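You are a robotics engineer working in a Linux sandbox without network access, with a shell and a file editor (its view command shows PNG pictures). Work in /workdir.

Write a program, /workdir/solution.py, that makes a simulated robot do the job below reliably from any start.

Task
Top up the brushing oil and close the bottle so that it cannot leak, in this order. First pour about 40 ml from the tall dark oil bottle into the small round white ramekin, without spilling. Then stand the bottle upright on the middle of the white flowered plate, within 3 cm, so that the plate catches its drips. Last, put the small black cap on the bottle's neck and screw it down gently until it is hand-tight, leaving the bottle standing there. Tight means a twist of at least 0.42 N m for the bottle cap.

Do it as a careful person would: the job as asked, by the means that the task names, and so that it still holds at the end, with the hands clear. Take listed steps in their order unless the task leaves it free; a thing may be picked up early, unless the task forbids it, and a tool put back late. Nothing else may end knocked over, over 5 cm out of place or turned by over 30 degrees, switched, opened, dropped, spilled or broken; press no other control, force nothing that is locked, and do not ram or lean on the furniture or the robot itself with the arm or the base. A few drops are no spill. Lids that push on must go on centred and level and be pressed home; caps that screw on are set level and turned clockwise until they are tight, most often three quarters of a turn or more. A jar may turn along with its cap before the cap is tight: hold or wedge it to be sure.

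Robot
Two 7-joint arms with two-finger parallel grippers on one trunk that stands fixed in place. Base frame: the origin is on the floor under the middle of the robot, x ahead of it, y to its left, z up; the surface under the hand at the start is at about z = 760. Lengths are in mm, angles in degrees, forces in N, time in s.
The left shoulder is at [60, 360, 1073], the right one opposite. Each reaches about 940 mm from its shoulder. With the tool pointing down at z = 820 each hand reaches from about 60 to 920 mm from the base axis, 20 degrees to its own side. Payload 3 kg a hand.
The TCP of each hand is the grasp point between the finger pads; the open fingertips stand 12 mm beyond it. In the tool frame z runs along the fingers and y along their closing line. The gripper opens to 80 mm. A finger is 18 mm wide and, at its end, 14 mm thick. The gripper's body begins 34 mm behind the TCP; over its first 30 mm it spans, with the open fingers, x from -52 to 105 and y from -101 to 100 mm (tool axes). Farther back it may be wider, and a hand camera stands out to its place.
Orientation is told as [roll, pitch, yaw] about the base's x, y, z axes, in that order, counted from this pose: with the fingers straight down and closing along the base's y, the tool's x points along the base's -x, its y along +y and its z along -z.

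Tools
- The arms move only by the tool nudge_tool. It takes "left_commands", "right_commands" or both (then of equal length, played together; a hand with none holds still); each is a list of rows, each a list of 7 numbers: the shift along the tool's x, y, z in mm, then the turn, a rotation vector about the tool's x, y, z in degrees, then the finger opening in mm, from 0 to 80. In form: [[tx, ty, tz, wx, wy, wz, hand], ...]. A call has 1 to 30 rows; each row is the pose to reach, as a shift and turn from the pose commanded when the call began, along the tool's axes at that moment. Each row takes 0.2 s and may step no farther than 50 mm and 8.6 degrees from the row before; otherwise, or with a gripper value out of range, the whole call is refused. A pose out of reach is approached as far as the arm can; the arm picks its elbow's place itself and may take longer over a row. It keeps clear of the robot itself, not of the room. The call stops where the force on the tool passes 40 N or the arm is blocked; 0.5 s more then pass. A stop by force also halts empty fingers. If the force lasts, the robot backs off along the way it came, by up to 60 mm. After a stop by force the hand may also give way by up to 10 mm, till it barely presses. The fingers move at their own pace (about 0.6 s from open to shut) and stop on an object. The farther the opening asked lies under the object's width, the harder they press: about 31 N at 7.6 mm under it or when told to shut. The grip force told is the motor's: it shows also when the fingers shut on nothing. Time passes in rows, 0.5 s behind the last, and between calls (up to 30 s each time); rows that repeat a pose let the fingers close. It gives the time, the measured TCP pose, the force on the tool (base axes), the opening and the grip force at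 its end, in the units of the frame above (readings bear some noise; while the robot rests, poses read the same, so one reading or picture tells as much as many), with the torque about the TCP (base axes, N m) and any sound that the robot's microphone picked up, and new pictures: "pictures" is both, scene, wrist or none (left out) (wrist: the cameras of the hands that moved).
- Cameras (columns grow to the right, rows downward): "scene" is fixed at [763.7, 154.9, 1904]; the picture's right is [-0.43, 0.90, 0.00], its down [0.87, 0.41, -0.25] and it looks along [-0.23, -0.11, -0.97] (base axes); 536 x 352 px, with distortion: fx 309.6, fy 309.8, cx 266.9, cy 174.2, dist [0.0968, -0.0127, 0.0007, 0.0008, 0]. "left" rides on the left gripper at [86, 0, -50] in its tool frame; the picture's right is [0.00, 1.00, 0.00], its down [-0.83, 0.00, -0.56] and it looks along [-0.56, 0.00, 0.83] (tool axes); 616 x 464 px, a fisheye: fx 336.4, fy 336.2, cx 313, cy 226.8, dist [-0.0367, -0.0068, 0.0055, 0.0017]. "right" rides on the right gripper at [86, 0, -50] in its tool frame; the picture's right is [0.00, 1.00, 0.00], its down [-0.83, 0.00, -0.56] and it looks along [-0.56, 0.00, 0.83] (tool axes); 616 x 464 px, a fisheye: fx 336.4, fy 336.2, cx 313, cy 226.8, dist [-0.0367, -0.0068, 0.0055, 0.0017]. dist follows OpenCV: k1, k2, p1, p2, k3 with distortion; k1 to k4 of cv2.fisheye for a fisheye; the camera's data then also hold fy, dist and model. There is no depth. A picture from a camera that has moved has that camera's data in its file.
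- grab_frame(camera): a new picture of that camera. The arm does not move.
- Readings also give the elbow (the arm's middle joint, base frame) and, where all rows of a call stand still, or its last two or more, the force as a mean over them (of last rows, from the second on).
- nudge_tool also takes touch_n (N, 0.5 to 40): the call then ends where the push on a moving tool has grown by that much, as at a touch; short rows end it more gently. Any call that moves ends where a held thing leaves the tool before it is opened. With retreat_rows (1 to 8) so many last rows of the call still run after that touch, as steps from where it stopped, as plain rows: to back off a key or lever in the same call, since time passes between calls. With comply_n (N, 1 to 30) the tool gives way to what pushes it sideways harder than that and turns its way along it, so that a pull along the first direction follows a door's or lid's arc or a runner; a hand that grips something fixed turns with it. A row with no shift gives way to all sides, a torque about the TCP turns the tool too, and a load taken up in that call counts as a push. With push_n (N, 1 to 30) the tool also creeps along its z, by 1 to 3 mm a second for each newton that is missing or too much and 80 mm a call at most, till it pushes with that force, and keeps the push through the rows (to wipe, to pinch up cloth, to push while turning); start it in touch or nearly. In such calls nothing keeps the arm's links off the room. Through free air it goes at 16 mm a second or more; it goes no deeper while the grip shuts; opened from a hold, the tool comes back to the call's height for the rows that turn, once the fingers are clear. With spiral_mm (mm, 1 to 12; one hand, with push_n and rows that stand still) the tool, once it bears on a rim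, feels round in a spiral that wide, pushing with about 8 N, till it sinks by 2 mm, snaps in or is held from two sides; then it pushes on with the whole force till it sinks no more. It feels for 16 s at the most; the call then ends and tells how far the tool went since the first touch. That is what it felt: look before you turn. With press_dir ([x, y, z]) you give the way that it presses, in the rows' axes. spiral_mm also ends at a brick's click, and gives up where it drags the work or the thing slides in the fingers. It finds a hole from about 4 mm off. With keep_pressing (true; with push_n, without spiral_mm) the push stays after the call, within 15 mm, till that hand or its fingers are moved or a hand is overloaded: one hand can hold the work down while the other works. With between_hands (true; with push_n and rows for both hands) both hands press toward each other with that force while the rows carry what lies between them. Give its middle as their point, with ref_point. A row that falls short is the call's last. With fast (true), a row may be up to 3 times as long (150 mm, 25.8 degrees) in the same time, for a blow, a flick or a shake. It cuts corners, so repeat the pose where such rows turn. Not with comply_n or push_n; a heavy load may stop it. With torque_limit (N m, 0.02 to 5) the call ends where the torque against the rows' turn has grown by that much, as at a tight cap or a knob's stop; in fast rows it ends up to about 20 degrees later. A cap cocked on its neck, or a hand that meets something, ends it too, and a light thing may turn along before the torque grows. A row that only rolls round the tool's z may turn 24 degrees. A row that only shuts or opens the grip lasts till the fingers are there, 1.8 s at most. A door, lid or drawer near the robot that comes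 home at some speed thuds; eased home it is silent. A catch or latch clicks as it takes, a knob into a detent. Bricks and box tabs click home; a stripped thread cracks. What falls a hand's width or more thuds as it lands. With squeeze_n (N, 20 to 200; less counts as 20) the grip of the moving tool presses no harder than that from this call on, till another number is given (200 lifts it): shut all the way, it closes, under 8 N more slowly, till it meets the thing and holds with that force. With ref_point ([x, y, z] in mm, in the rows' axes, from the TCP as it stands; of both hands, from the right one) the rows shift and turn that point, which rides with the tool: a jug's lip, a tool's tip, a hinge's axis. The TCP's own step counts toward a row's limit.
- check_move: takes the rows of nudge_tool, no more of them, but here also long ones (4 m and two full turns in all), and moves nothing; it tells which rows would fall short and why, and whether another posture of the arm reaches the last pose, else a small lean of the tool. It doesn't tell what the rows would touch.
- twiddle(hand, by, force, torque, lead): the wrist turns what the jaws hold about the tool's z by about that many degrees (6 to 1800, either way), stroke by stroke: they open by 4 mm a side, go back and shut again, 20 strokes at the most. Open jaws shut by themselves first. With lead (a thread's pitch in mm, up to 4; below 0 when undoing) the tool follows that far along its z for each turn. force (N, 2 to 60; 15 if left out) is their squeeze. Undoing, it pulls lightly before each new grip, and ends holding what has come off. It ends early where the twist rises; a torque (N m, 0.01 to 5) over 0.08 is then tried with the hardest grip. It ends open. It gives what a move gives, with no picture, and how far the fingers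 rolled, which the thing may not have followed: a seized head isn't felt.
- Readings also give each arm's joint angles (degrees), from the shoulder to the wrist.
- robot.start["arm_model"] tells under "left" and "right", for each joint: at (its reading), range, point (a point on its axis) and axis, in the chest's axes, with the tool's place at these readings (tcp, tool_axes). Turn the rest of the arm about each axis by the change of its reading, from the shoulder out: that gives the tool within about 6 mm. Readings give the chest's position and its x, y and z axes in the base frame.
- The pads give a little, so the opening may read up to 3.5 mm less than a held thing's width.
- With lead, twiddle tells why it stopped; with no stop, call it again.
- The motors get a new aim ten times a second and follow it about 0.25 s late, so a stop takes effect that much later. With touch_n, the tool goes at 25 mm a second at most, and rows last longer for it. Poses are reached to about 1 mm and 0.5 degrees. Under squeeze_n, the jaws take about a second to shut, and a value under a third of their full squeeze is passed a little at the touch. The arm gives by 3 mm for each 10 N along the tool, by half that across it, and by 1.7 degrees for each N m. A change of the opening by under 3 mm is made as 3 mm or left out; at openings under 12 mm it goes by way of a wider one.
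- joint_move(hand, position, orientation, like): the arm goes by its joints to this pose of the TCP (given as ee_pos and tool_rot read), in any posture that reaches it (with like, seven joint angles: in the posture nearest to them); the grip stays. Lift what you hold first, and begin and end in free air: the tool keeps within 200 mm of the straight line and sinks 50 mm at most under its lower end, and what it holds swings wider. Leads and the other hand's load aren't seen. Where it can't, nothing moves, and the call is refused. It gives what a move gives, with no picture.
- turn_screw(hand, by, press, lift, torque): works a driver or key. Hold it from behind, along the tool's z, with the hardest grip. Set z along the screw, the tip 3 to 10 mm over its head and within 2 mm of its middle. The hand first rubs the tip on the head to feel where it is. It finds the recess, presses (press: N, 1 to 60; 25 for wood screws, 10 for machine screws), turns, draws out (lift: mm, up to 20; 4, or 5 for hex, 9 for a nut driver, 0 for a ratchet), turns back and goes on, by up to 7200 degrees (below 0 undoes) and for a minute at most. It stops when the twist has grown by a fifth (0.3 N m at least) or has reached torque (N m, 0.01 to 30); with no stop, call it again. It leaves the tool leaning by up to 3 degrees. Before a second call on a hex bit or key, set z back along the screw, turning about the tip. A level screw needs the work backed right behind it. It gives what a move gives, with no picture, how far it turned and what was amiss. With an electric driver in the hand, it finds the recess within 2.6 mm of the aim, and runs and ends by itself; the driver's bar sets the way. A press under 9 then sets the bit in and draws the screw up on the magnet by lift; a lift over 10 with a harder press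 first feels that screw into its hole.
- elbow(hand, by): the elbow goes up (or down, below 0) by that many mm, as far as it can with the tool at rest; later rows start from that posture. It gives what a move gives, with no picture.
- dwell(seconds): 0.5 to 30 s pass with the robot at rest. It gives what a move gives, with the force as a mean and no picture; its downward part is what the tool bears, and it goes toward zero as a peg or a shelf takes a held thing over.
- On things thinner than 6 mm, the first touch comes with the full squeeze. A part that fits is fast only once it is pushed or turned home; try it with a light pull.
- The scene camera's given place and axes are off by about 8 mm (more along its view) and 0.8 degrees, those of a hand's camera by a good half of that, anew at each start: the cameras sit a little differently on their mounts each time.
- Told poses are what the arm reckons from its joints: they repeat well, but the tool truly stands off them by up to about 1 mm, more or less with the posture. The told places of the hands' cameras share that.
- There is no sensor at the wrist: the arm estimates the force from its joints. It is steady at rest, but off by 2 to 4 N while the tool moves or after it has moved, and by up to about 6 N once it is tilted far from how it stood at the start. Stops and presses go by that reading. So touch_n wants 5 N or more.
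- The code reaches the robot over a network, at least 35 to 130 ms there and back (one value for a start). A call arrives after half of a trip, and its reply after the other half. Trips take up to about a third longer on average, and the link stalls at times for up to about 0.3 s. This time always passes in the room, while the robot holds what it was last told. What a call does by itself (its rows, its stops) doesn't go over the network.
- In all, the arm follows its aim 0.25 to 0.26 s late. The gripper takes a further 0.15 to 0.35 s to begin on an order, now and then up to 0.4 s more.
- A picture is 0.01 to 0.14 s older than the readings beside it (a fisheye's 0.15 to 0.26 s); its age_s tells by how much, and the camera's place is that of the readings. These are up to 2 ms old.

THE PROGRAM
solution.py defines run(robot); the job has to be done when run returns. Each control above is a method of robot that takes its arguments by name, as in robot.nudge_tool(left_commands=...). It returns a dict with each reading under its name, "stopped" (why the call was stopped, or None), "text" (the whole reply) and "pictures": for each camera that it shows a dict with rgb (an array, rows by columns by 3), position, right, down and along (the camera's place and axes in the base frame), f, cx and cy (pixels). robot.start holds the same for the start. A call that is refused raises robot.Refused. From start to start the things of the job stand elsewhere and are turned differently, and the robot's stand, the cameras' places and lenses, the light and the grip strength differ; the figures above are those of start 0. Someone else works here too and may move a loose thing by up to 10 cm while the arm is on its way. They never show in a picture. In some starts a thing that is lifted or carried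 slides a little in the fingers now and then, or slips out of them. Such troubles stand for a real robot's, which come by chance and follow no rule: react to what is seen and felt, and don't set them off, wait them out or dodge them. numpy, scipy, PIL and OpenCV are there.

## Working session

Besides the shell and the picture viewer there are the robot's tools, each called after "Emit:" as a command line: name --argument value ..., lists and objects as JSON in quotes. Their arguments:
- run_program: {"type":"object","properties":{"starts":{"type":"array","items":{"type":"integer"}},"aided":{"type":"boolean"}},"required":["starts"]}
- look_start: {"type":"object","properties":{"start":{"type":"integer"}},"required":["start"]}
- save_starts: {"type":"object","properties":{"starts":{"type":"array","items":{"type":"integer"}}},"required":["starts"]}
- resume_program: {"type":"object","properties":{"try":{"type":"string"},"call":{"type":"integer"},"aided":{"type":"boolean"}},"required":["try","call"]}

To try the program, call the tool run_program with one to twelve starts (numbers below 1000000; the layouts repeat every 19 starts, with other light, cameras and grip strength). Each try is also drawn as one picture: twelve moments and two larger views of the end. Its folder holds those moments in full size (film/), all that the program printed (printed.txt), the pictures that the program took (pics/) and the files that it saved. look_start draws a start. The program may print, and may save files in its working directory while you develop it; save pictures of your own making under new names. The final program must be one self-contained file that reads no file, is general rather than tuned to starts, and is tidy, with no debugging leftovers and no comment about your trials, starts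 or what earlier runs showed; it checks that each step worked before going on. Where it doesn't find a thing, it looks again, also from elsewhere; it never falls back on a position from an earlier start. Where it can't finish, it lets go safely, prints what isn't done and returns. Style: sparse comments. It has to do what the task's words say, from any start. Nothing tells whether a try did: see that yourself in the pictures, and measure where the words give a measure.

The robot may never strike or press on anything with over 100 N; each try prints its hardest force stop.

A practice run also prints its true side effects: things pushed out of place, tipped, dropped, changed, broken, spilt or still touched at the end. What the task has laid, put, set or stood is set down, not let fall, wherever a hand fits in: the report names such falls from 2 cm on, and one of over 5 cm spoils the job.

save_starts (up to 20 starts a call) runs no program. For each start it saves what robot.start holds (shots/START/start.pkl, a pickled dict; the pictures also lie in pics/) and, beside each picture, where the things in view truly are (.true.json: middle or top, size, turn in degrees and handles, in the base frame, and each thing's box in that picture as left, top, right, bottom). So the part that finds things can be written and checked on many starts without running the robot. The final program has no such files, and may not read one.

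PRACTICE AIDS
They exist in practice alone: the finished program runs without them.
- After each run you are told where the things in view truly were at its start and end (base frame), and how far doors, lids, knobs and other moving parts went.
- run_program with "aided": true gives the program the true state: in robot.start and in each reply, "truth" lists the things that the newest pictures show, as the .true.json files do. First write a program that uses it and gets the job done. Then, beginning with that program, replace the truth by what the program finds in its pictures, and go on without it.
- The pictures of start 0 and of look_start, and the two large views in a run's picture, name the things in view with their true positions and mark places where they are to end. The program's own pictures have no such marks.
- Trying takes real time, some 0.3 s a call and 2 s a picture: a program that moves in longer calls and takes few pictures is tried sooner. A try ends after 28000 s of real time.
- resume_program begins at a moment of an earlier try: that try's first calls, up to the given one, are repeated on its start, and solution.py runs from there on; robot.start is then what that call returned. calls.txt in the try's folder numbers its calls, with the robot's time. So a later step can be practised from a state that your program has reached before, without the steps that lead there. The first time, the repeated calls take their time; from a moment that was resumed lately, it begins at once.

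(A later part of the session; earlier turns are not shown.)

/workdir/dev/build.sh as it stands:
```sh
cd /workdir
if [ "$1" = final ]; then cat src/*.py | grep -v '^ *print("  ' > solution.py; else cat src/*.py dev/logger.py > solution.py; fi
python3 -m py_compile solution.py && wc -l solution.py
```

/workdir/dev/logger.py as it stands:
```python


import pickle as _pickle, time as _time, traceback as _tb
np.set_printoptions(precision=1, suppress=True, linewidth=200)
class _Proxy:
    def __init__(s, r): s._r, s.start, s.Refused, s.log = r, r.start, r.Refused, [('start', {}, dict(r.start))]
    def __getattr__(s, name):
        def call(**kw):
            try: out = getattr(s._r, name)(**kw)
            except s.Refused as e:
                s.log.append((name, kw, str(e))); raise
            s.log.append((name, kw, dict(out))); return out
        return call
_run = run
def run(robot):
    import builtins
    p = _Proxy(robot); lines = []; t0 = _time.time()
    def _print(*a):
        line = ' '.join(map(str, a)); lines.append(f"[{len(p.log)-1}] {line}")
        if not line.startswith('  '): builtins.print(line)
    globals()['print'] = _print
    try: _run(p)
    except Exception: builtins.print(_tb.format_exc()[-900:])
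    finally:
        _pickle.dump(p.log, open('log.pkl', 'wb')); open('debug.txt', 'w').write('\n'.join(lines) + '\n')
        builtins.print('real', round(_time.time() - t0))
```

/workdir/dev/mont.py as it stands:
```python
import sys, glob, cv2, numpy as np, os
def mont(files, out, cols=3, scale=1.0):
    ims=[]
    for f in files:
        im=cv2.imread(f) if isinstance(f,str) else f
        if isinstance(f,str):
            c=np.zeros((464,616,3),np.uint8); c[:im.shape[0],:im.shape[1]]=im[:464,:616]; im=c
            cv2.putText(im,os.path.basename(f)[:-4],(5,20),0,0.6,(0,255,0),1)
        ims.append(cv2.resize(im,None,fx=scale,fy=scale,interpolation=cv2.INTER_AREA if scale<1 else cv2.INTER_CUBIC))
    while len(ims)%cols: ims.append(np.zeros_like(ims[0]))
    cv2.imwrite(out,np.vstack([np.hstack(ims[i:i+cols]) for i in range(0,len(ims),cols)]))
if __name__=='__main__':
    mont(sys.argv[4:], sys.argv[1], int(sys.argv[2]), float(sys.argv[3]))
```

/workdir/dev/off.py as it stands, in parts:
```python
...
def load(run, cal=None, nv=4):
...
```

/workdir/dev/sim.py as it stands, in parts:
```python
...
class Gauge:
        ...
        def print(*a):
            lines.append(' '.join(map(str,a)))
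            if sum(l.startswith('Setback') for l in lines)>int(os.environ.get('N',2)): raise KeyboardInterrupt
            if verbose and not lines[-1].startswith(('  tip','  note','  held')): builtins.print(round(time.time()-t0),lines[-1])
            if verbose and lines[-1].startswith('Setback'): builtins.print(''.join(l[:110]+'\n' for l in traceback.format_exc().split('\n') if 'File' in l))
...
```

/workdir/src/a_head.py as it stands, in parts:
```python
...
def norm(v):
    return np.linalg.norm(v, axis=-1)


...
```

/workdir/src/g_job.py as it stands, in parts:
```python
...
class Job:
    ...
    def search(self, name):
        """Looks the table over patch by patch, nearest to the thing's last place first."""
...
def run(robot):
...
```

```bash
cd /workdir && ls runs | tail -14; ls runs/024_start74; head -c 1800 runs/024_start74/debug.txt; echo; cat runs/024_start74/printed.txt
```

```text
022_start13
023_start13
024_start59
024_start60
024_start62
024_start64
024_start65
024_start66
024_start67
024_start68
024_start71
024_start72
024_start74
024_start75
calls.txt
debug.txt
film
film.png
log.pkl
pics
printed.txt
solution.py
[14]   note bottle (array([824.2, -57.6,   1.3]), 0.72, 677)
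[14]   note plate (array([438.3, -83.3]), 0.68, 310)
[14]   note ramekin (array([ 278.5, -292.8]), 0.66, 190)
[14]   note bottle (array([827.7, -60. ,   2.8]), 0.92, 870)
[14]   note plate (array([440.8, -85.6]), 0.97, 443)
[14]   note ramekin (array([ 279.7, -294.4]), 0.87, 246)
[14]   note bottle (array([828.5, -60.2,   3.3]), 0.94, 891)
[14]   note plate (array([441.3, -85.8]), 0.97, 447)
[14]   note ramekin (array([ 280.1, -294.6]), 0.89, 258)
[14]   hollow -0.05 592
[14]   note cap (array([799.7,  29.4]), 0.85, 228)
[14]   note mill (array([770. , 139.6]), 0.77, 622)
[14]   free cap 0.6135696371542562
[14]   grasp right 134.0 [828.5 -60.2 913.    3.3   0.    0. ] 1.53
[24]   note bottle (array([828.9, -56.9]), 0.69, 292)
[27]   note bottle (array([828.5, -57.5]), 0.65, 262)
[30]   note bottle (array([828.9, -56.6]), 0.68, 228)
[33]   note bottle (array([827.6, -55.2,  12.8]), 0.75, 245)
[35]   note bottle (array([828.7, -62.7]), 0.79, 157)
[38]   held [135.3   2.2  -4.5   0.2  -4.4] [0.89] 166
[40]   held [133.8   2.3  -4.5  -0.   -4.6] [0.96] 183
[40]   plan 5 5 1.28 [ 360.3 -433.6  867.3 -240.    98.    40. ]
[51]   note ramekin (array([ 274.6, -299.8]), 0.92, 58)
[51]   plan 5 5 1.09 [ 354.9 -438.8  867.3 -240.    98.    40. ]
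[59]   note ramekin (array([ 274.5, -299.8]), 0.86, 54)
[61]   held [129.8   2.6   1.5  -1.1  -0.2] [1.0] 67
[62]   note ramekin (array([ 274.6, -299.9]), 0.84, 54)
[65]   tip 68.0 125.0 1.1 15.55 0.83
[67]   tip 69.8 126.0 -0.0 15.31 0.85
[69]   tip 71.6 127.0 1.1 15.54 0.89
[71]   tip 73.4 128.0 -0.1 15.29 0.89
[73]   tip 75.05 129.2 0.2 15.35 0.81
[75]   tip 76.54 130.2 0.5 15.42 0.86
[77]   tip 77.86 131.2 0.1 15.32 0.86
[79]   tip 79.05 132.2 0.2 15.36 0.94
[81]   tip 80.12 
Poured 40 ml.
The bottle stands 1 mm from the plate's middle.
The cap is tight at 0.60 N m after 356 degrees.
The bottle stands 3 mm from the plate's middle.
Done.
real 1457
```

```bash
cd /workdir && cat > dev/shifts.py <<'EOF'
"""largest jump of each thing's noted place within a run. usage: shifts.py glob"""
import re,sys,glob,numpy as np
for f in sorted(glob.glob(f'runs/{sys.argv[1]}/debug.txt')):
    seq={}
    for l in open(f):
        m=re.search(r'note (\w+) \(array\(\[([^\]]*)\]\), ([\d.]+)',l)
        if m: seq.setdefault(m[1],[]).append([float(x) for x in m[2].split(',')][:2])
        if 'held' in l or 'cap plan' in l and 0: seq.setdefault('cut',len(seq['bottle']))
    out=[]
    for n in ('bottle','plate','ramekin','cap'):
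        a=np.array(seq.get(n,[[0,0]]*3))[0 if n=='cap' else 2:seq.get('cut') if n=='bottle' else None]
        out.append(f"{n} {np.linalg.norm(a-a[0],axis=1).max():.0f}" if len(a) else '')
    print(f[5:-10],*out, 'None:',open(f).read().count(' None\n'))
EOF
python3 dev/shifts.py '0[12]*'; sed -n 30,200p runs/024_start74/debug.txt | grep -v ' tip ' | cut -c1-170
```

```text
[132] Poured 40 ml.
[132]   plan 3 3 0.05 [ 441.3  -85.8 1043.   -75.     0.     0. ]
[142]   held [134.8   8.3  -3.2   0.3  -7.4] [0.99] 171
[142]   note plate (array([440.6, -90.4]), 0.97, 62)
[144]   held [134.9   7.2  -4.1   0.   -8.1] [0.97] 155
[144]   note plate (array([440.3, -89.5]), 0.89, 50)
[146]   set down bottle stopped in row 8 (right hand): the force on the tool changed by as much as was asked; the  [440.4 -90.5 917.7]
[149]   note bottle (array([441.5, -89.2]), 0.98, 194)
[149] The bottle stands 1 mm from the plate's middle.
[161]   hollow 0.01 335
[161]   note cap (array([798.3,  28.4]), 1.0, 63)
[161]   steady option right 105.10725974966431 0.07 1.07 2.34
[161]   steady option right -74.89274025033566 0.09 1.07 3.83
[161]   steady option left 15.107259749664337 0.16 1.17 2.34
[163]   grasp left 188.0 [441.5 -89.2 918.   15.1   0.    0. ] 0.16
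[173]   note bottle (array([442.9, -89. ]), 0.67, 259)
[176]   note bottle (array([442.6, -88.5]), 0.69, 308)
[179]   note bottle (array([443.4, -87.9,  98.2]), 0.77, 293)
[182]   note bottle (array([443.2, -88.2]), 0.83, 278)
[184]   note bottle (array([440. , -68.6,   5.4]), 0.84, 159)
[186]   note bottle (array([443.1, -86.6]), 0.78, 156)
[199]   note bottle (array([443.7, -83.4,  23.6]), 0.59, 468)
[199]   steady option right 113.60237404636024 0.05 1.05 2.28
[199]   steady option right -66.39762595363976 0.12 1.05 3.32
[203]   grasp right 188.0 [443.7 -83.4 918.  113.6   0.    0. ] 0.05
[211]   note bottle (array([442.8, -87.4]), 0.66, 266)
[214]   note bottle (array([443.9, -86.3]), 0.64, 287)
[217]   note bottle (array([442.4, -87.7]), 0.7, 291)
[220]   note bottle (array([442.9, -87.8]), 0.72, 263)
[222]   note bottle (array([443.4, -87.5]), 0.83, 173)
[224]   note plate (array([441., -89.]), 0.84, 51)
[228]   cap plan left 1.75 [ 0.   0.  18.3] [ 798.3   28.4  960.  -140.     0.     0. ] [ 442.6  -87.8 1061.  -280.     0.     0. ] [0. 0. 1.]
[229]   hollow 0.01 309
[229]   note cap (array([801.1,  26.8]), 1.0, 63)
[231]   hollow 0.03 201
[231]   note cap (array([800.2,  27. ]), 1.0, 66)
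[233]   hollow 0.06 147
[233]   note cap (array([800.3,  27.4]), 1.0, 66)
[235]   plan 2 2 1.38 [ 442.6  -87.8 1061.  -260.     0.     0. ]
[239]   seat 0.16673221077462586 0.16673221077462586 [-0.9 -0.5  0.5] [-0.5  0.8  0.2]
[240]   plan 2 1 1.03 [ 442.6  -87.8 1061.  -280.     0.     0. ]
[243]   first False 99.99986364440826 [-2.5  1.9  4.5]
[244]   twiddle the twist at the wrist rose to the torque asked for 355.99986364440826 [ 444.6  -87.1 1072.8]
[245] The cap is tight at 0.60 N m after 356 degrees.
[250]   note bottle (array([444.1, -87.9]), 0.81, 179)
[250] The bottle stands 3 mm from the plate's middle.
[256] Done.Traceback (most recent call last):
  File "/workdir/dev/shifts.py", line 8, in <module>
    if 'held' in l or 'cap plan' in l and 0: seq.setdefault('cut',len(seq['bottle']))
                                                                      ~~~^^^^^^^^^^
KeyError: 'bottle'
```

```bash
cd /workdir && sed -i "s/len(seq\['bottle'\])/len(seq.get('bottle',[]))/" dev/shifts.py && python3 dev/shifts.py '0[12]*' | column -c 200
```

```text
bash: column: command not found
Exception ignored on flushing sys.stdout:
BrokenPipeError: [Errno 32] Broken pipe
```

```bash
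cd /workdir && python3 dev/shifts.py '0[12]*' | paste - - 
```

```text
015_start0  plate 0 ramekin 0 cap 0 None: 6	017_start13 bottle 2 plate 0 ramekin 0 cap 0 None: 0
017_start4 bottle 3 plate 2 ramekin 2 cap 4 None: 2	019_start13 bottle 3 plate 2 ramekin 1 cap 240 None: 40
019_start4 bottle 3 plate 2 ramekin 3 cap 3 None: 2	021_start39 bottle 3 plate 2 ramekin 5 cap 3 None: 0
021_start40 bottle 2 plate 1 ramekin 4 cap 326 None: 0	021_start44 bottle 4 plate 2 ramekin 1 cap 346 None: 0
021_start47 bottle 4 plate 2 ramekin 2 cap 399 None: 0	021_start50 bottle 3 plate 1 ramekin 1 cap 356 None: 0
021_start54 bottle 4 plate 3 ramekin 4 cap 363 None: 0	022_start13 bottle 6 plate 6 ramekin 0 cap 378 None: 0
023_start13 bottle 5 plate 4 ramekin 0 cap 325 None: 0	024_start59 bottle 5 plate 2 ramekin 4 cap 304 None: 0
024_start60 bottle 3 plate 3 ramekin 6 cap 1 None: 0	024_start62 bottle 4 plate 3 ramekin 1 cap 1 None: 0
024_start64 bottle 4 plate 3 ramekin 5 cap 2 None: 0	024_start65 bottle 2 plate 4 ramekin 1 cap 2 None: 0
024_start66 bottle 3 plate 2 ramekin 1 cap 404 None: 0	024_start67 bottle 2 plate 6 ramekin 3 cap 2 None: 0
024_start68 bottle 2 plate 2 ramekin 4 cap 2 None: 0	024_start71 bottle 3 plate 3 ramekin 3 cap 246 None: 0
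024_start72 bottle 3 plate 3 ramekin 1 cap 3 None: 0	024_start74 bottle 5 plate 5 ramekin 8 cap 3 None: 0
024_start75 bottle 4 plate 3 ramekin 0 cap 233 None: 1	
```

```bash
cd /workdir && cat > dev/truemoves.py <<'EOF'
import pickle,glob,sys,numpy as np
for f in sorted(glob.glob(f'runs/{sys.argv[1]}/log.pkl')):
    L=pickle.load(open(f,'rb')); first={}; out=[]; last={}
    for i,(n,kw,o) in enumerate(L):
        if not isinstance(o,dict) or not o.get('truth'): continue
        T=o['truth']
        items=T if isinstance(T,list) else [x for v in T.values() for x in (v if isinstance(v,list) else [v])]
        for t in items:
            p=np.array(t.get('middle',t.get('top')),float); nm=t['name']
            if nm in last and np.linalg.norm(p-last[nm])>15 and nm not in first: first[nm]=1; out.append(f"{nm}@{i}(w {o.get('left_gripper_width')},{o.get('right_gripper_width')})")
            last[nm]=p
    print(f[5:-8],*out)
EOF
python3 - <<'EOF'
import pickle
L=pickle.load(open('/workdir/runs/024_start74/log.pkl','rb'))
print(str(L[0][2]['truth'])[:600]); print(L[1][2].keys())
EOF
```

```text
[{'name': 'olive oil bottle', 'centre': [827.0, -59.0, 913.0], 'size': [58.0, 58.0, 306.0], 'yaw': 3.0, 'tilt': 0, 'foot_top_z': [760.0, 1066.0]}, {'name': 'oil dish', 'centre': [280.0, -297.0, 783.0], 'size': [90.0, 88.0, 46.0], 'yaw': -174.0, 'tilt': 0, 'foot_top_z': [760.0, 806.0]}, {'name': 'plate', 'top': [441.0, -86.0, 765.0], 'size': [85.0, 85.0], 'yaw': -113.0}, {'name': 'pepper mill', 'centre': [770.0, 140.0, 850.0], 'size': [56.0, 56.0, 180.0], 'yaw': -90.0, 'tilt': 0, 'foot_top_z': [760.0, 940.0]}]
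dict_keys(['stopped', 'text', 'taken', 'truth', 'pictures'])
```

```bash
cd /workdir && sed -i "s/t.get('middle'/t.get('centre'/; s/out.append(f\"{nm}@{i}.*/out.append(f\"{nm[-6:]}@{i}:{(p-last[nm]).round()}\")/" dev/truemoves.py && python3 dev/truemoves.py '0[012]*' 2>&1 | cut -c1-170 | tail -50
```

```text
Traceback (most recent call last):
  File "/workdir/dev/truemoves.py", line 4, in <module>
    for i,(n,kw,o) in enumerate(L):
          ^^^^^^^^
ValueError: not enough values to unpack (expected 3, got 2)
```

```bash
cd /workdir && python3 dev/truemoves.py '02*' 2>&1 | cut -c1-170 | tail -50; ls runs | tr '\n' ' '; df -h . | tail -1
```

```text
021_start39  piece@11:[ 32. -48.  11.] bottle@35:[ 1.  0. 34.]  crumb@164:[-12. -39.  -4.] h ball@177:[130.   0.   0.] le cap@181:[ -1.  -1. 201.]
021_start40  piece@0:[ -8. -29.   4.] h ball@21:[130.   0.   0.] le cap@29:[  0.   0. 199.] bottle@56:[ 1. -1. 34.]  crumb@74:[-51.  -7.   3.]
021_start44  piece@0:[-31.  47. -11.] h ball@24:[130.   0.   0.] le cap@32:[  0.   0. 200.]  crumb@51:[-12. -39.  -4.] bottle@149:[ 0.  0. 34.]
021_start47  piece@11:[ 32. -48.  11.]  crumb@40:[12. 39.  4.] bottle@130:[ 1. -1. 35.] h ball@259:[130.   0.   0.] le cap@267:[  0.   0. 200.]
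021_start50  piece@0:[  2. -24.   1.] bottle@84:[ 0.  0. 34.]  crumb@190:[12. 39.  4.] h ball@219:[130.   0.   0.] le cap@227:[  0.   0. 200.]
021_start54  piece@0:[-39.  18.  -7.] h ball@24:[130.   0.   0.] le cap@32:[ -1.   1. 199.]  crumb@50:[-12. -39.  -4.] bottle@62:[-1.  0. 35.]
022_start13  piece@11:[ 32. -48.  11.] h ball@30:[130.   0.   0.] le cap@38:[-198.  -89.   51.]  crumb@46:[-50.  -7.   3.] e bowl@57:[ 7. -4. 19.]
023_start13  piece@11:[ 32. -48.  11.] h ball@29:[130.   0.   0.] le cap@37:[-297.  -18.  450.]
024_start59  piece@0:[ 39. -18.   7.] h ball@18:[130.   0.   0.] bottle@37:[ 1.  0. 35.]  crumb@53:[-51.  -7.   3.] le cap@173:[-257.  172.   25.]
024_start60  piece@0:[ 7. 29. -4.] bottle@37:[ 0.  0. 34.]  crumb@163:[62. 46.  1.] h ball@181:[130.   0.   0.] le cap@187:[-445. -182.  358.]
024_start62  piece@0:[ 7. 29. -4.] bottle@37:[ 0.  1. 35.]  crumb@134:[12. 39.  4.] h ball@183:[130.   0.   0.] le cap@189:[-337.  -65.  325.]
024_start64  piece@11:[25. -6. -7.] bottle@36:[-1.  0. 35.] le cap@254:[-316. -121.  324.]
024_start65  piece@11:[25. -6. -7.]  crumb@29:[-12. -39.  -4.] bottle@38:[ 0.  1. 34.] h ball@181:[130.   0.   0.] le cap@188:[-406. -120.  361.]
024_start66  piece@11:[ 31. -47.  11.]  crumb@25:[-12. -39.  -4.] bottle@37:[ 0.  0. 35.] h ball@159:[130.   0.   0.] le cap@167:[-407.   -2.  274.]
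024_start67  piece@11:[ 54. -29.   3.]  crumb@26:[-12. -39.  -4.] bottle@38:[ 0.  0. 34.] h ball@209:[130.   0.   0.] le cap@215:[-315.  -56.  324.]
024_start68  piece@11:[ 32. -48.  11.] bottle@36:[-1.  0. 34.]  crumb@50:[50.  7. -3.] h ball@195:[130.   0.   0.] le cap@200:[-191.  -62.  359.]
024_start71  piece@0:[ 7. 29. -4.] bottle@36:[ 1. -1. 35.]  crumb@47:[62. 46.  1.] h ball@173:[130.   0.   0.] le cap@180:[63. 27.  0.]
024_start72  piece@0:[ 7. 29. -4.]  crumb@25:[-12. -39.  -4.] bottle@37:[-1.  0. 34.] h ball@193:[130.   0.   0.] le cap@197:[-302.  -80.  324.]
024_start74  piece@11:[ 31. -47.  11.] h ball@17:[130.   0.   0.] bottle@37:[-1.  0. 35.]  crumb@180:[63. 46.  1.] le cap@236:[-276.  -91.  360.]
024_start75  piece@0:[ -7. -29.   4.]  crumb@25:[-12. -39.  -4.] bottle@37:[ 0.  1. 34.] h ball@160:[130.   0.   0.] le cap@168:[-190.  134.   24.]
002_start0 003_start0 004_start0 004_start15 004_start19 004_start4 005_start0 006_start0 007_start0 008_start0 009_start0 010_start20 010_start21 010_start22 010_start27 010_start34 010_start35 011_start0 012_start0 012_start10 012_start4 012_start5 012_start6 012_start7 012_start9 013_start11 013_start12 013_start13 013_start14 013_start17 013_start18 014_start0 015_start0 016_start0 017_start13 017_start4 018_start0 019_start13 019_start4 020_start4 021_start39 021_start40 021_start44 021_start47 021_start50 021_start54 022_start13 023_start13 024_start59 024_start60 024_start62 024_start64 024_start65 024_start66 024_start67 024_start68 024_start71 024_start72 024_start74 024_start75 /dev/vda        252G  5.6G   76G   7% /
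```

```bash
cd /workdir && cp -r src bak/src_1000 && sh dev/build.sh
```

```text
1786 solution.py
```

Emit:
run_program --starts '[100,101,102,103,104,105,106,107,108,109,110,111]'

```text
start 100: the program ran to its end; ended at 342 s after 232 calls; force stops 0; side effects: none; picture: runs/025_start100/film.png
truly, at the start (base frame, mm): olive oil bottle middle [748.0, -31.0, 913.0], turned 23.0 degrees; oil dish middle [345.0, -260.0, 783.0], turned -157.0 degrees; plate top [412.0, 14.0, 765.0], turned 176.0 degrees; mozzarella piece middle [571.0, -313.0, 801.0], turned -56.0 degrees; mozzarella piece middle [563.0, -342.0, 805.0], turned -89.0 degrees; square bowl middle [584.0, -285.0, 804.0], turned -90.0 degrees; pepper mill middle [720.0, 190.0, 850.0], turned -90.0 degrees; mozzarella piece middle [532.0, -295.0, 794.0], turned -80.0 degrees; mozzarella piece middle [534.0, -319.0, 795.0], turned -87.0 degrees
truly, at the end (base frame, mm): olive oil bottle middle [417.0, 10.0, 918.0], turned 30.0 degrees; oil dish middle [345.0, -260.0, 783.0], turned -157.0 degrees; bottle cap middle [417.0, 10.0, 1066.0], turned 156.0 degrees; mozzarella piece middle [571.0, -313.0, 801.0], turned -56.0 degrees; mozzarella piece middle [563.0, -342.0, 805.0], turned -89.0 degrees; square bowl middle [584.0, -285.0, 804.0], turned -90.0 degrees; pepper mill middle [720.0, 190.0, 850.0], turned -90.0 degrees; mozzarella piece middle [532.0, -295.0, 794.0], turned -80.0 degrees; mozzarella piece middle [534.0, -319.0, 795.0], turned -87.0 degrees
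Poured 54 ml.
The bottle stands 3 mm from the plate's middle.
The cap is tight at 0.60 N m after 351 degrees.
The bottle stands 5 mm from the plate's middle.
Done.
real 1240

start 101: the program ran to its end; ended at 401 s after 265 calls; force stops 0; side effects: none; picture: runs/025_start101/film.png
truly, at the start (base frame, mm): olive oil bottle middle [828.0, 52.0, 913.0], turned 111.0 degrees; oil dish middle [336.0, -211.0, 783.0], turned -105.0 degrees; plate top [628.0, 92.0, 765.0], turned -91.0 degrees
truly, at the end (base frame, mm): olive oil bottle middle [626.0, 89.0, 918.0], turned 120.0 degrees; oil dish middle [336.0, -211.0, 783.0], turned -105.0 degrees; plate top [628.0, 92.0, 765.0], turned -91.0 degrees; bottle cap middle [626.0, 89.0, 1066.0], turned -102.0 degrees
Poured 41 ml.
The bottle stands 1 mm from the plate's middle.
The cap is tight at 0.60 N m after 348 degrees.
The bottle stands 4 mm from the plate's middle.
Done.
real 1261

start 102: the program ran to its end; ended at 306 s after 208 calls; force stops 0; side effects: none; picture: runs/025_start102/film.png
truly, at the start (base frame, mm): olive oil bottle middle [717.0, -12.0, 913.0], turned 69.0 degrees; oil dish middle [356.0, -272.0, 783.0], turned -60.0 degrees; plate top [533.0, 7.0, 765.0], turned 3.0 degrees
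truly, at the end (base frame, mm): olive oil bottle middle [531.0, 9.0, 918.0], turned 164.0 degrees; oil dish middle [356.0, -272.0, 783.0], turned -60.0 degrees; plate top [533.0, 7.0, 765.0], turned 3.0 degrees; bottle cap middle [531.0, 9.0, 1066.0], turned -7.0 degrees
Poured 41 ml.
The bottle stands 3 mm from the plate's middle.
The cap is tight at 0.60 N m after 364 degrees.
The bottle stands 7 mm from the plate's middle.
Done.
real 1157

start 103: the program ran to its end; ended at 454 s after 303 calls; force stops 0; side effects: none; picture: runs/025_start103/film.png
truly, at the start (base frame, mm): olive oil bottle middle [873.0, -68.0, 913.0], turned -44.0 degrees; oil dish middle [334.0, -337.0, 783.0], turned 130.0 degrees; plate top [372.0, -63.0, 765.0], turned -97.0 degrees; pepper mill middle [820.0, 190.0, 850.0], turned -90.0 degrees
truly, at the end (base frame, mm): olive oil bottle middle [374.0, -63.0, 918.0], turned -135.0 degrees; oil dish middle [334.0, -337.0, 783.0], turned 130.0 degrees; bottle cap middle [374.0, -63.0, 1066.0], turned 33.0 degrees; pepper mill middle [820.0, 190.0, 850.0], turned -90.0 degrees
Poured 39 ml.
The bottle stands 3 mm from the plate's middle.
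Setback in the step 'screw the cap on': the cap slipped from the fingers.
The cap is tight at 0.60 N m after 346 degrees.
The bottle stands 2 mm from the plate's middle.
Done.
real 1374

start 104: the program ran to its end; ended at 351 s after 229 calls; force stops 0; side effects: none; picture: runs/025_start104/film.png
truly, at the start (base frame, mm): olive oil bottle middle [773.0, -65.0, 913.0], turned 21.0 degrees; oil dish middle [370.0, -117.0, 783.0], turned -163.0 degrees; plate top [598.0, -28.0, 765.0], turned 84.0 degrees
truly, at the end (base frame, mm): olive oil bottle middle [599.0, -29.0, 918.0], turned 30.0 degrees; oil dish middle [370.0, -117.0, 783.0], turned -163.0 degrees; bottle cap middle [599.0, -29.0, 1066.0], turned -71.0 degrees
Poured 40 ml.
The bottle stands 1 mm from the plate's middle.
The cap is tight at 0.60 N m after 346 degrees.
The bottle stands 4 mm from the plate's middle.
Done.
real 1232

start 105: the program ran to its end; ended at 323 s after 226 calls; force stops 0; side effects: none; picture: runs/025_start105/film.png
truly, at the start (base frame, mm): olive oil bottle middle [840.0, -42.0, 913.0], turned -166.0 degrees; oil dish middle [386.0, -412.0, 783.0], turned 13.0 degrees; plate top [485.0, 25.0, 765.0], turned -74.0 degrees
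truly, at the end (base frame, mm): olive oil bottle middle [485.0, 21.0, 918.0], turned -120.0 degrees; oil dish middle [386.0, -412.0, 783.0], turned 13.0 degrees; plate top [485.0, 25.0, 765.0], turned -74.0 degrees; bottle cap middle [485.0, 21.0, 1066.0], turned -84.0 degrees
Poured 41 ml.
The bottle stands 3 mm from the plate's middle.
The cap is tight at 0.60 N m after 328 degrees.
The bottle stands 10 mm from the plate's middle.
Done.
real 1206

start 106: the program ran to its end; ended at 372 s after 257 calls; force stops 0; side effects: none; picture: runs/025_start106/film.png
truly, at the start (base frame, mm): olive oil bottle middle [797.0, -65.0, 913.0], turned 45.0 degrees; oil dish middle [403.0, -442.0, 783.0], turned -42.0 degrees; plate top [494.0, -72.0, 765.0], turned -93.0 degrees; pepper mill middle [770.0, 140.0, 850.0], turned -90.0 degrees
truly, at the end (base frame, mm): olive oil bottle middle [494.0, -67.0, 918.0], turned -44.0 degrees; oil dish middle [403.0, -442.0, 783.0], turned -42.0 degrees; bottle cap middle [494.0, -67.0, 1066.0], turned 54.0 degrees; pepper mill middle [770.0, 140.0, 850.0], turned -90.0 degrees
Poured 41 ml.
The bottle stands 19 mm from the plate's middle.
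The cap is tight at 0.60 N m after 352 degrees.
The bottle stands 4 mm from the plate's middle.
Done.
real 1323

start 107: the program ran to its end; ended at 368 s after 224 calls; force stops 0; side effects: none; picture: runs/025_start107/film.png
truly, at the start (base frame, mm): olive oil bottle middle [851.0, -31.0, 913.0], turned 112.0 degrees; oil dish middle [334.0, -206.0, 783.0], turned -173.0 degrees; plate top [547.0, 19.0, 765.0], turned 40.0 degrees
truly, at the end (base frame, mm): olive oil bottle middle [550.0, 17.0, 918.0], turned 119.0 degrees; oil dish middle [334.0, -206.0, 783.0], turned -173.0 degrees; plate top [547.0, 19.0, 765.0], turned 40.0 degrees; bottle cap middle [550.0, 17.0, 1066.0], turned -26.0 degrees
Poured 43 ml.
The bottle stands 2 mm from the plate's middle.
The cap is tight at 0.60 N m after 342 degrees.
The bottle stands 5 mm from the plate's middle.
Done.
real 1284

start 108: the program ran to its end; ended at 352 s after 225 calls; force stops 0; side effects: none; picture: runs/025_start108/film.png
truly, at the start (base frame, mm): olive oil bottle middle [757.0, -46.0, 913.0], turned 48.0 degrees; oil dish middle [322.0, -341.0, 783.0], turned 40.0 degrees; plate top [409.0, -137.0, 765.0], turned -84.0 degrees; basil sprig middle [462.0, -223.0, 786.0], turned -92.0 degrees
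truly, at the end (base frame, mm): olive oil bottle middle [412.0, -135.0, 918.0], turned 15.0 degrees; oil dish middle [322.0, -341.0, 783.0], turned 40.0 degrees; bottle cap middle [412.0, -135.0, 1066.0], turned -126.0 degrees; basil sprig middle [462.0, -224.0, 785.0], turned -91.0 degrees
Poured 41 ml.
The bottle stands 2 mm from the plate's middle.
The cap is tight at 0.60 N m after 355 degrees.
The bottle stands 2 mm from the plate's middle.
Done.
real 1314

start 109: the program ran to its end; ended at 314 s after 206 calls; force stops 0; side effects: none; picture: runs/025_start109/film.png
truly, at the start (base frame, mm): olive oil bottle middle [790.0, -16.0, 913.0], turned -135.0 degrees; oil dish middle [331.0, -313.0, 783.0], turned 126.0 degrees; plate top [330.0, -28.0, 765.0], turned -6.0 degrees; mozzarella piece middle [582.0, -295.0, 794.0], turned -80.0 degrees; mozzarella piece middle [584.0, -319.0, 795.0], turned -87.0 degrees; mozzarella piece middle [621.0, -313.0, 801.0], turned -56.0 degrees; mozzarella piece middle [599.0, -265.0, 790.0], turned -100.0 degrees; mozzarella piece middle [603.0, -292.0, 791.0], turned -92.0 degrees; mozzarella piece middle [613.0, -342.0, 805.0], turned -89.0 degrees; square bowl middle [634.0, -285.0, 804.0], turned -90.0 degrees; mozzarella piece middle [613.0, -285.0, 778.0], turned -104.0 degrees; mozzarella piece middle [597.0, -335.0, 784.0], turned -98.0 degrees
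truly, at the end (base frame, mm): olive oil bottle middle [329.0, -27.0, 918.0], turned -15.0 degrees; oil dish middle [331.0, -313.0, 783.0], turned 126.0 degrees; bottle cap middle [329.0, -27.0, 1066.0], turned 173.0 degrees; mozzarella piece middle [582.0, -295.0, 794.0], turned -80.0 degrees; mozzarella piece middle [584.0, -319.0, 795.0], turned -87.0 degrees; mozzarella piece middle [621.0, -313.0, 801.0], turned -56.0 degrees; mozzarella piece middle [599.0, -265.0, 790.0], turned -100.0 degrees; mozzarella piece middle [603.0, -292.0, 791.0], turned -92.0 degrees; mozzarella piece middle [613.0, -342.0, 805.0], turned -89.0 degrees; square bowl middle [634.0, -285.0, 804.0], turned -90.0 degrees; mozzarella piece middle [613.0, -285.0, 778.0], turned -104.0 degrees; mozzarella piece middle [597.0, -335.0, 784.0], turned -98.0 degrees
Poured 43 ml.
The bottle stands 2 mm from the plate's middle.
The cap is tight at 0.60 N m after 334 degrees.
The bottle stands 1 mm from the plate's middle.
Done.
real 1233

start 110: the program ran to its end; ended at 325 s after 211 calls; force stops 0; side effects: none; picture: runs/025_start110/film.png
truly, at the start (base frame, mm): olive oil bottle middle [699.0, 67.0, 913.0], turned -53.0 degrees; oil dish middle [430.0, -299.0, 783.0], turned -10.0 degrees; plate top [500.0, 0.0, 765.0], turned -90.0 degrees; mozzarella piece middle [614.0, -342.0, 805.0], turned -89.0 degrees; mozzarella piece middle [621.0, -313.0, 801.0], turned -56.0 degrees; mozzarella piece middle [582.0, -294.0, 794.0], turned -80.0 degrees; mozzarella piece middle [584.0, -319.0, 795.0], turned -87.0 degrees; square bowl middle [634.0, -285.0, 804.0], turned -90.0 degrees; mozzarella piece middle [638.0, -348.0, 798.0], turned -91.0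 degrees; mozzarella piece middle [603.0, -292.0, 791.0], turned -92.0 degrees; mozzarella piece middle [660.0, -320.0, 795.0], turned -106.0 degrees; mozzarella piece middle [599.0, -264.0, 790.0], turned -100.0 degrees; mozzarella piece middle [628.0, -313.0, 786.0], turned -84.0 degrees; mozzarella piece middle [597.0, -335.0, 784.0], turned -98.0 degrees; mozzarella piece middle [670.0, -293.0, 787.0], turned -174.0 degrees; mozzarella piece middle [613.0, -285.0, 778.0], turned -104.0 degrees
truly, at the end (base frame, mm): olive oil bottle middle [503.0, 1.0, 918.0], turned -46.0 degrees; oil dish middle [430.0, -299.0, 783.0], turned -10.0 degrees; plate top [500.0, 0.0, 765.0], turned -90.0 degrees; bottle cap middle [503.0, 1.0, 1066.0], turned -86.0 degrees; mozzarella piece middle [614.0, -342.0, 805.0], turned -89.0 degrees; mozzarella piece middle [621.0, -313.0, 801.0], turned -56.0 degrees; mozzarella piece middle [582.0, -294.0, 794.0], turned -80.0 degrees; mozzarella piece middle [584.0, -319.0, 795.0], turned -87.0 degrees; square bowl middle [634.0, -285.0, 804.0], turned -90.0 degrees; mozzarella piece middle [638.0, -348.0, 798.0], turned -91.0 degrees; mozzarella piece middle [603.0, -292.0, 791.0], turned -92.0 degrees; mozzarella piece middle [660.0, -320.0, 795.0], turned -106.0 degrees; mozzarella piece middle [599.0, -264.0, 790.0], turned -100.0 degrees; mozzarella piece middle [628.0, -313.0, 786.0], turned -84.0 degrees; mozzarella piece middle [597.0, -335.0, 784.0], turned -98.0 degrees; mozzarella piece middle [625.0, -339.0, 785.0], turned -95.0 degrees
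Poured 44 ml.
The bottle stands 1 mm from the plate's middle.
The cap is tight at 0.60 N m after 366 degrees.
The bottle stands 3 mm from the plate's middle.
Done.
real 1154

start 111: the program ran to its end; ended at 393 s after 296 calls; force stops 0; side effects: none; picture: runs/025_start111/film.png
truly, at the start (base frame, mm): olive oil bottle middle [833.0, -80.0, 913.0], turned 14.0 degrees; oil dish middle [314.0, 33.0, 783.0], turned 12.0 degrees; plate top [525.0, 12.0, 765.0], turned -60.0 degrees; pepper mill middle [770.0, 190.0, 850.0], turned -90.0 degrees; salt shaker middle [790.0, 260.0, 804.0], turned -90.0 degrees; flour spoon middle [675.0, 260.0, 769.0], turned -87.0 degrees; square bowl middle [634.0, -285.0, 804.0], turned -90.0 degrees; mozzarella piece middle [621.0, -313.0, 801.0], turned -56.0 degrees; mozzarella piece middle [613.0, -342.0, 805.0], turned -89.0 degrees; mozzarella piece middle [582.0, -295.0, 794.0], turned -80.0 degrees; mozzarella piece middle [603.0, -292.0, 791.0], turned -92.0 degrees; mozzarella piece middle [599.0, -265.0, 790.0], turned -100.0 degrees; mozzarella piece middle [660.0, -320.0, 795.0], turned -106.0 degrees; mozzarella piece middle [584.0, -319.0, 795.0], turned -87.0 degrees; mozzarella piece middle [638.0, -348.0, 798.0], turned -91.0 degrees
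truly, at the end (base frame, mm): olive oil bottle middle [526.0, 10.0, 918.0], turned 60.0 degrees; oil dish middle [314.0, 33.0, 783.0], turned 12.0 degrees; plate top [525.0, 12.0, 765.0], turned -60.0 degrees; bottle cap middle [526.0, 10.0, 1066.0], turned -121.0 degrees; pepper mill middle [770.0, 190.0, 850.0], turned -90.0 degrees; salt shaker middle [790.0, 260.0, 804.0], turned -90.0 degrees; flour spoon middle [675.0, 260.0, 769.0], turned -87.0 degrees; square bowl middle [634.0, -285.0, 804.0], turned -90.0 degrees; mozzarella piece middle [621.0, -313.0, 801.0], turned -56.0 degrees; mozzarella piece middle [613.0, -342.0, 805.0], turned -89.0 degrees; mozzarella piece middle [582.0, -295.0, 794.0], turned -80.0 degrees; mozzarella piece middle [603.0, -292.0, 791.0], turned -92.0 degrees; mozzarella piece middle [599.0, -265.0, 790.0], turned -100.0 degrees; mozzarella piece middle [660.0, -320.0, 795.0], turned -106.0 degrees; mozzarella piece middle [584.0, -319.0, 795.0], turned -87.0 degrees
Poured 39 ml.
The bottle stands 1 mm from the plate's middle.
Setback in the step 'screw the cap on': the cap slipped from the fingers.
The cap is tight at 0.60 N m after 355 degrees.
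The bottle stands 2 mm from the plate's middle.
Done.
real 1375
```

```bash
cd /workdir; for s in 100 110 107 109; do echo == $s; grep -B3 -m1 ' tip ' runs/025_start$s/debug.txt | cut -c1-120; grep ' tip ' runs/025_start$s/debug.txt | awk '{printf "%s %s/%s/%s  ", $1,$3,$4,$5}' | tail -c 620; echo; done
```

```text
== 100
[50]   note ramekin (array([ 342.6, -260. ]), 0.86, 54)
[52]   held [156.6  -6.2  -4.5   3.4  -9. ] [0.52, 0.53, 0.55, 0.43, 0.37] 93
[53]   note ramekin (array([ 342.8, -259.7]), 0.87, 54)
[56]   tip 68.0 98.8 0.0 13.55 0.84
/-1.7  [88] 85.64/114.8/-0.7  [90] 86.19/115.8/-0.6  [92] 86.74/116.8/0.2  [94] 87.29/117.7/-1.7  [96] 87.84/118.8/-0.3  [98] 88.39/120.0/0.1  [100] 88.94/121.0/-6.0  [102] 89.49/122.0/-4.1  [104] 90.04/123.0/-0.7  [106] 90.59/124.0/4.7  [108] 90.55/125.0/15.9  [110] 90.05/125.9/20.6  [112] 89.55/127.0/27.3  [114] 89.25/128.0/27.2  [116] 89.26/129.0/27.9  [118] 89.51/129.9/28.6  [120] 89.76/130.9/35.7  [122] 89.51/131.9/28.6  [124] 89.76/132.9/30.7  [126] 90.01/133.9/29.0  [128] 90.26/134.9/28.9  [130] 90.51/135.8/35.9  [132] 90.31/136.8/33.0  [134] 90.29/137.8/38.0  [136] 90.4/138.8/38.8  [138] 83.4/141.9/54.3  
== 110
[51]   note ramekin (array([ 430.2, -296.9]), 0.97, 60)
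[53]   held [135.7   1.4  -1.1  -0.5  -9. ] [0.89] 108
[54]   note ramekin (array([ 429.4, -297.6]), 0.97, 62)
[57]   tip 68.0 102.5 -1.4 14.5 0.97
.05/109.0/-1.3  [73] 80.12/110.0/-0.0  [75] 81.07/111.1/0.1  [77] 81.93/112.0/-0.4  [79] 82.69/112.9/0.0  [81] 83.38/113.8/0.2  [83] 83.99/114.8/-0.0  [85] 84.54/115.7/-0.5  [87] 85.09/116.6/-0.4  [89] 85.64/117.5/-0.3  [91] 86.19/118.5/-0.8  [93] 86.74/119.4/-0.2  [95] 87.29/120.3/-0.1  [97] 87.84/121.3/-0.0  [99] 88.39/122.2/-0.4  [101] 88.94/123.2/4.6  [103] 89.13/124.1/10.9  [105] 88.9/125.0/18.1  [107] 88.48/126.0/20.3  [109] 88.36/127.0/23.0  [111] 88.55/127.9/24.0  [113] 88.8/128.8/26.0  [115] 89.02/130.0/29.4  [117] 89.02/130.9/33.1  [119] 88.86/131.8/35.8  [121] 88.67/132.8/40.6  [123] 81.67/135.9/43.6  
== 107
[48]   note ramekin (array([ 333.2, -207.8]), 0.95, 61)
[50]   held [137.    1.6  -3.7  -0.3   1.3] [0.88] 185
[51]   note ramekin (array([ 332.4, -206.2]), 0.94, 60)
[54]   tip 68.0 87.8 0.9 14.33 0.94
  [72] 81.07/96.2/-0.1  [74] 81.93/97.1/-0.1  [76] 82.69/98.0/0.6  [78] 83.38/99.0/0.3  [80] 83.99/99.9/0.5  [82] 84.54/100.8/0.3  [84] 85.09/101.8/-0.4  [86] 85.64/102.7/0.5  [88] 86.19/103.6/0.1  [90] 86.74/104.6/-0.1  [92] 87.29/105.5/-0.1  [94] 87.84/106.4/-0.1  [96] 88.39/107.3/-1.9  [98] 88.94/108.3/3.1  [100] 89.19/109.2/9.6  [102] 88.94/110.3/18.5  [104] 88.5/111.2/25.1  [106] 88.02/112.2/26.9  [108] 87.88/113.1/28.2  [110] 88.04/114.0/27.9  [112] 88.29/115.0/29.7  [114] 88.51/115.9/29.6  [116] 88.71/116.8/30.7  [118] 88.92/117.8/32.3  [120] 88.99/118.7/34.4  [122] 89.0/119.6/37.8  [124] 82.0/122.7/42.8  
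== 109
[47]   note ramekin (array([ 329.9, -316.3]), 0.97, 61)
[49]   held [137.9   6.    2.5  -1.1  -0.6] [0.97] 114
[50]   note ramekin (array([ 329.2, -317. ]), 0.97, 60)
[53]   tip 68.0 94.5 -0.0 15.45 0.95
 81.93/104.2/0.7  [75] 82.69/105.2/0.1  [77] 83.38/106.3/0.3  [79] 83.99/107.3/-0.1  [81] 84.54/108.2/0.2  [83] 85.09/109.2/-0.5  [85] 85.64/110.2/0.0  [87] 86.19/111.2/-0.0  [89] 86.74/112.2/1.6  [91] 86.99/113.2/-2.3  [93] 87.54/114.1/0.8  [95] 88.09/115.1/6.7  [97] 88.01/116.1/13.5  [99] 87.73/117.0/17.6  [101] 87.52/118.0/22.8  [103] 87.4/119.0/26.8  [105] 87.25/120.0/28.9  [107] 87.21/120.9/30.0  [109] 87.32/121.9/30.6  [111] 87.5/122.8/33.1  [113] 87.54/123.8/33.6  [115] 87.59/124.8/33.9  [117] 87.78/125.8/35.5  [119] 87.91/126.7/37.5  [121] 87.92/127.7/37.5  [123] 88.03/128.7/40.0  [125] 81.03/131.8/43.1  
```

```bash
cd /workdir && cat dev/off.py | head -40; cat dev/rep.py | head -40; grep -v ' tip ' runs/025_start100/debug.txt | sed -n 13,34p | cut -c1-140
cat > /tmp/m.py <<'EOF'
import pickle,numpy as np,cv2
L=pickle.load(open('/workdir/runs/025_start100/log.pkl','rb'))
def pic(i): return list(L[i][2]['pictures'].values())[0]['rgb']
cv2.imwrite('/workdir/tmp/a.png',np.hstack([pic(52),pic(120)])[...,::-1])
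EOF
python3 /tmp/m.py
```

```text
import glob, pickle, time, sys, os
for f in sorted(glob.glob('/workdir/src/[a-y]*.py')): exec(compile(open(f).read(), f, 'exec'))
sys.path.insert(0,'/workdir/dev')
from mont import mont
np.set_printoptions(precision=2, suppress=True, linewidth=200)
def load(run, cal=None, nv=4):
    log = pickle.load(open(f'/workdir/runs/{run}/log.pkl','rb')); own=cal is None; cal = cal or {n:np.zeros(6) for n in (*HANDS,'scene')}; views=[]; truth={}; last=None
    for tag,o in log:
        if 'clock' in o: last=o
        for t in o.get('truth') or []: truth[t['name']]=t
        for n,p in o.get('pictures',{}).items():
            v=View(n,p,cal[n],last); v.tag=tag; v.truth=dict(truth); v.o=last; views.append(v)
    if own:
        use={h:[v for v in views if v.name==h and v.opening>79][:nv] for h in HANDS}
        corners={h:agreed_corners(use[h]) for h in HANDS}
        fit_mounts(cal,corners); use=use['left']+use['right']
        for _ in range(2): fit_mounts(cal,corners,[f for f in (find_plate(use),find_ramekin(use),find_bottle(use)) if f])
    return cal,views,truth
def bgr(v): return np.ascontiguousarray(v.rgb[...,::-1]).astype(np.uint8)
def dots(im,px,col=(0,255,0),s=1,o=(0,0)):
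    for u,w in np.reshape(px,(-1,2)):
        if np.isfinite(u) and abs(u)<5000 and abs(w)<5000: cv2.circle(im,(int(((u-o[0]+.5)*s-.5)*16),int(((w-o[1]+.5)*s-.5)*16)),12,col,-1,cv2.LINE_AA,4)
    return im
def crop(v,c,r,s,gain=1):
    o=np.round(c).astype(int)-r
    im=cv2.warpAffine(np.clip(255*(bgr(v)/255.)**(1/gain),0,255).astype(np.uint8),np.float32([[s,0,(-o[0]+.5)*s-.5],[0,s,(-o[1]+.5)*s-.5]]),(int(2*r*s),int(2*r*s)),flags=cv2.INTER_CUBIC)
    return im,o
exec(open('/workdir/dev/off.py').read())
class Replay:
    class Refused(Exception): pass
    def __init__(s,run):
        s.log=pickle.load(open(f'/workdir/runs/{run}/log.pkl','rb')); s.start=s.log[0][2]; s.i=0
    def __getattr__(s,name):
        def call(**kw):
            s.i+=1; n,k,o=s.log[s.i]; assert n==name,(s.i,n,name); return o
        return call
class Run:
    def __init__(s,run):
        s.r=Replay(run); s.log=s.r.log; s.job=Job(s.r); s.rig=s.job.rig
        f=f'/workdir/runs/{run}/survey.pkl'
        if os.path.exists(f):
            m,pl,bare,yaw=pickle.load(open(f,'rb'))
            for h in HANDS: s.rig.mounts[h][:]=m[h]
            s.job.places.update(pl); s.job.bottle_yaw=yaw; s.rig.clutter=Clutter([],s.job.places); s.rig.clutter.bare=bare; s.rig.clutter.carve([])
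        else:
            s.job.free_cap=lambda:None; s.job.survey(); pickle.dump((s.rig.mounts,s.job.places,s.rig.clutter.bare,s.job.bottle_yaw),open(f,'wb'))
    def now(s,i):
        while not (isinstance(s.log[i][2],dict) and 'left_ee_pos' in s.log[i][2]): i-=1
        return s.log[i][2]
    def view(s,i):
        s.rig.now=s.now(i); s.r.i=i-1; v=s.rig.look(s.log[i][1]['camera']); v.i=i; return v
    def truth(s,i,name):
        for t in s.log[i][2].get('truth') or []:
            if name in t['name']: return t
def show(v,solid=None,p=None,R=np.eye(3),gain=1.3):
    im=np.clip(255*(bgr(v)/255.)**(1/gain),0,255).astype(np.uint8)
    if solid: dots(im,solid.outline(v,p,R)[1])
    cv2.putText(im,f"{v.i} {v.name}",(5,20),0,0.6,(0,255,0),1)
    return im
def true_bottle(r,i,hand):
    """True pose of the held bottle, from its true centre and tilt, taking the swing to be about the closing axis."""
    t=r.truth(i,'olive oil bottle'); p,R=tool_pose(r.now(i),hand)
    best=min(np.arange(-15,15,.1),key=lambda a:abs(np.degrees(np.arccos(min(1,(R@at_bottle(134).R.T@turn('y',a))[2,2])))-t['tilt'])+.05*abs(a))
    A=R@at_bottle(134).R.T@turn('y',best); return np.array(t['centre'])-153*A[:,2],A
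[14]   free cap 0.2599480439205354
[16]   grasp left 134.0 [748.4 -30.7 913.   29.3   0.    0. ] 1.75
[24]   note bottle (array([748.9, -30.5]), 0.83, 350)
[27]   note bottle (array([749.1, -29.5]), 0.77, 306)
[30]   note bottle (array([749.3, -28.5]), 0.79, 261)
[33]   note bottle (array([747.8, -30.2]), 0.77, 240)
[35]   note bottle (array([748.1, -32.5]), 0.8, 126)
[38]   held [139.1   6.4   4.1   0.1  -1.4] [0.89] 157
[40]   held [137.9   6.7   3.8  -0.2  -3. ] [0.89] 110
[40]   plan 5 5 1.33 [ 373.5 -101.2  867.3 -100.    98.    40. ]
[50]   note ramekin (array([ 342.6, -260. ]), 0.86, 54)
[52]   held [156.6  -6.2  -4.5   3.4  -9. ] [0.52, 0.53, 0.55, 0.43, 0.37] 93
[53]   note ramekin (array([ 342.8, -259.7]), 0.87, 54)
[139] Poured 54 ml.
[139]   plan 3 3 0.2 [ 412.9   14.4 1043.    30.     0.     0. ]
[148]   held [145.5   5.8   4.5  -3.4  -4.5] [0.71, 0.65, 0.44, 0.46, 0.41] 122
[148]   note plate (array([413.3,  13.4]), 0.95, 60)
[150]   held [144.2   4.9   3.5   0.   -2.4] [0.77, 0.76, 0.59, 0.52, 0.39] 136
[150]   note plate (array([413.3,  13.3]), 0.92, 57)
[152]   set down bottle stopped in row 11 (left hand): the force on the tool changed by as much as was asked; the  [414.6  12.8 916. ]
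[155]   note bottle (array([415.9,  11.2]), 0.86, 174)
[155] The bottle stands 3 mm from the plate's middle.
```

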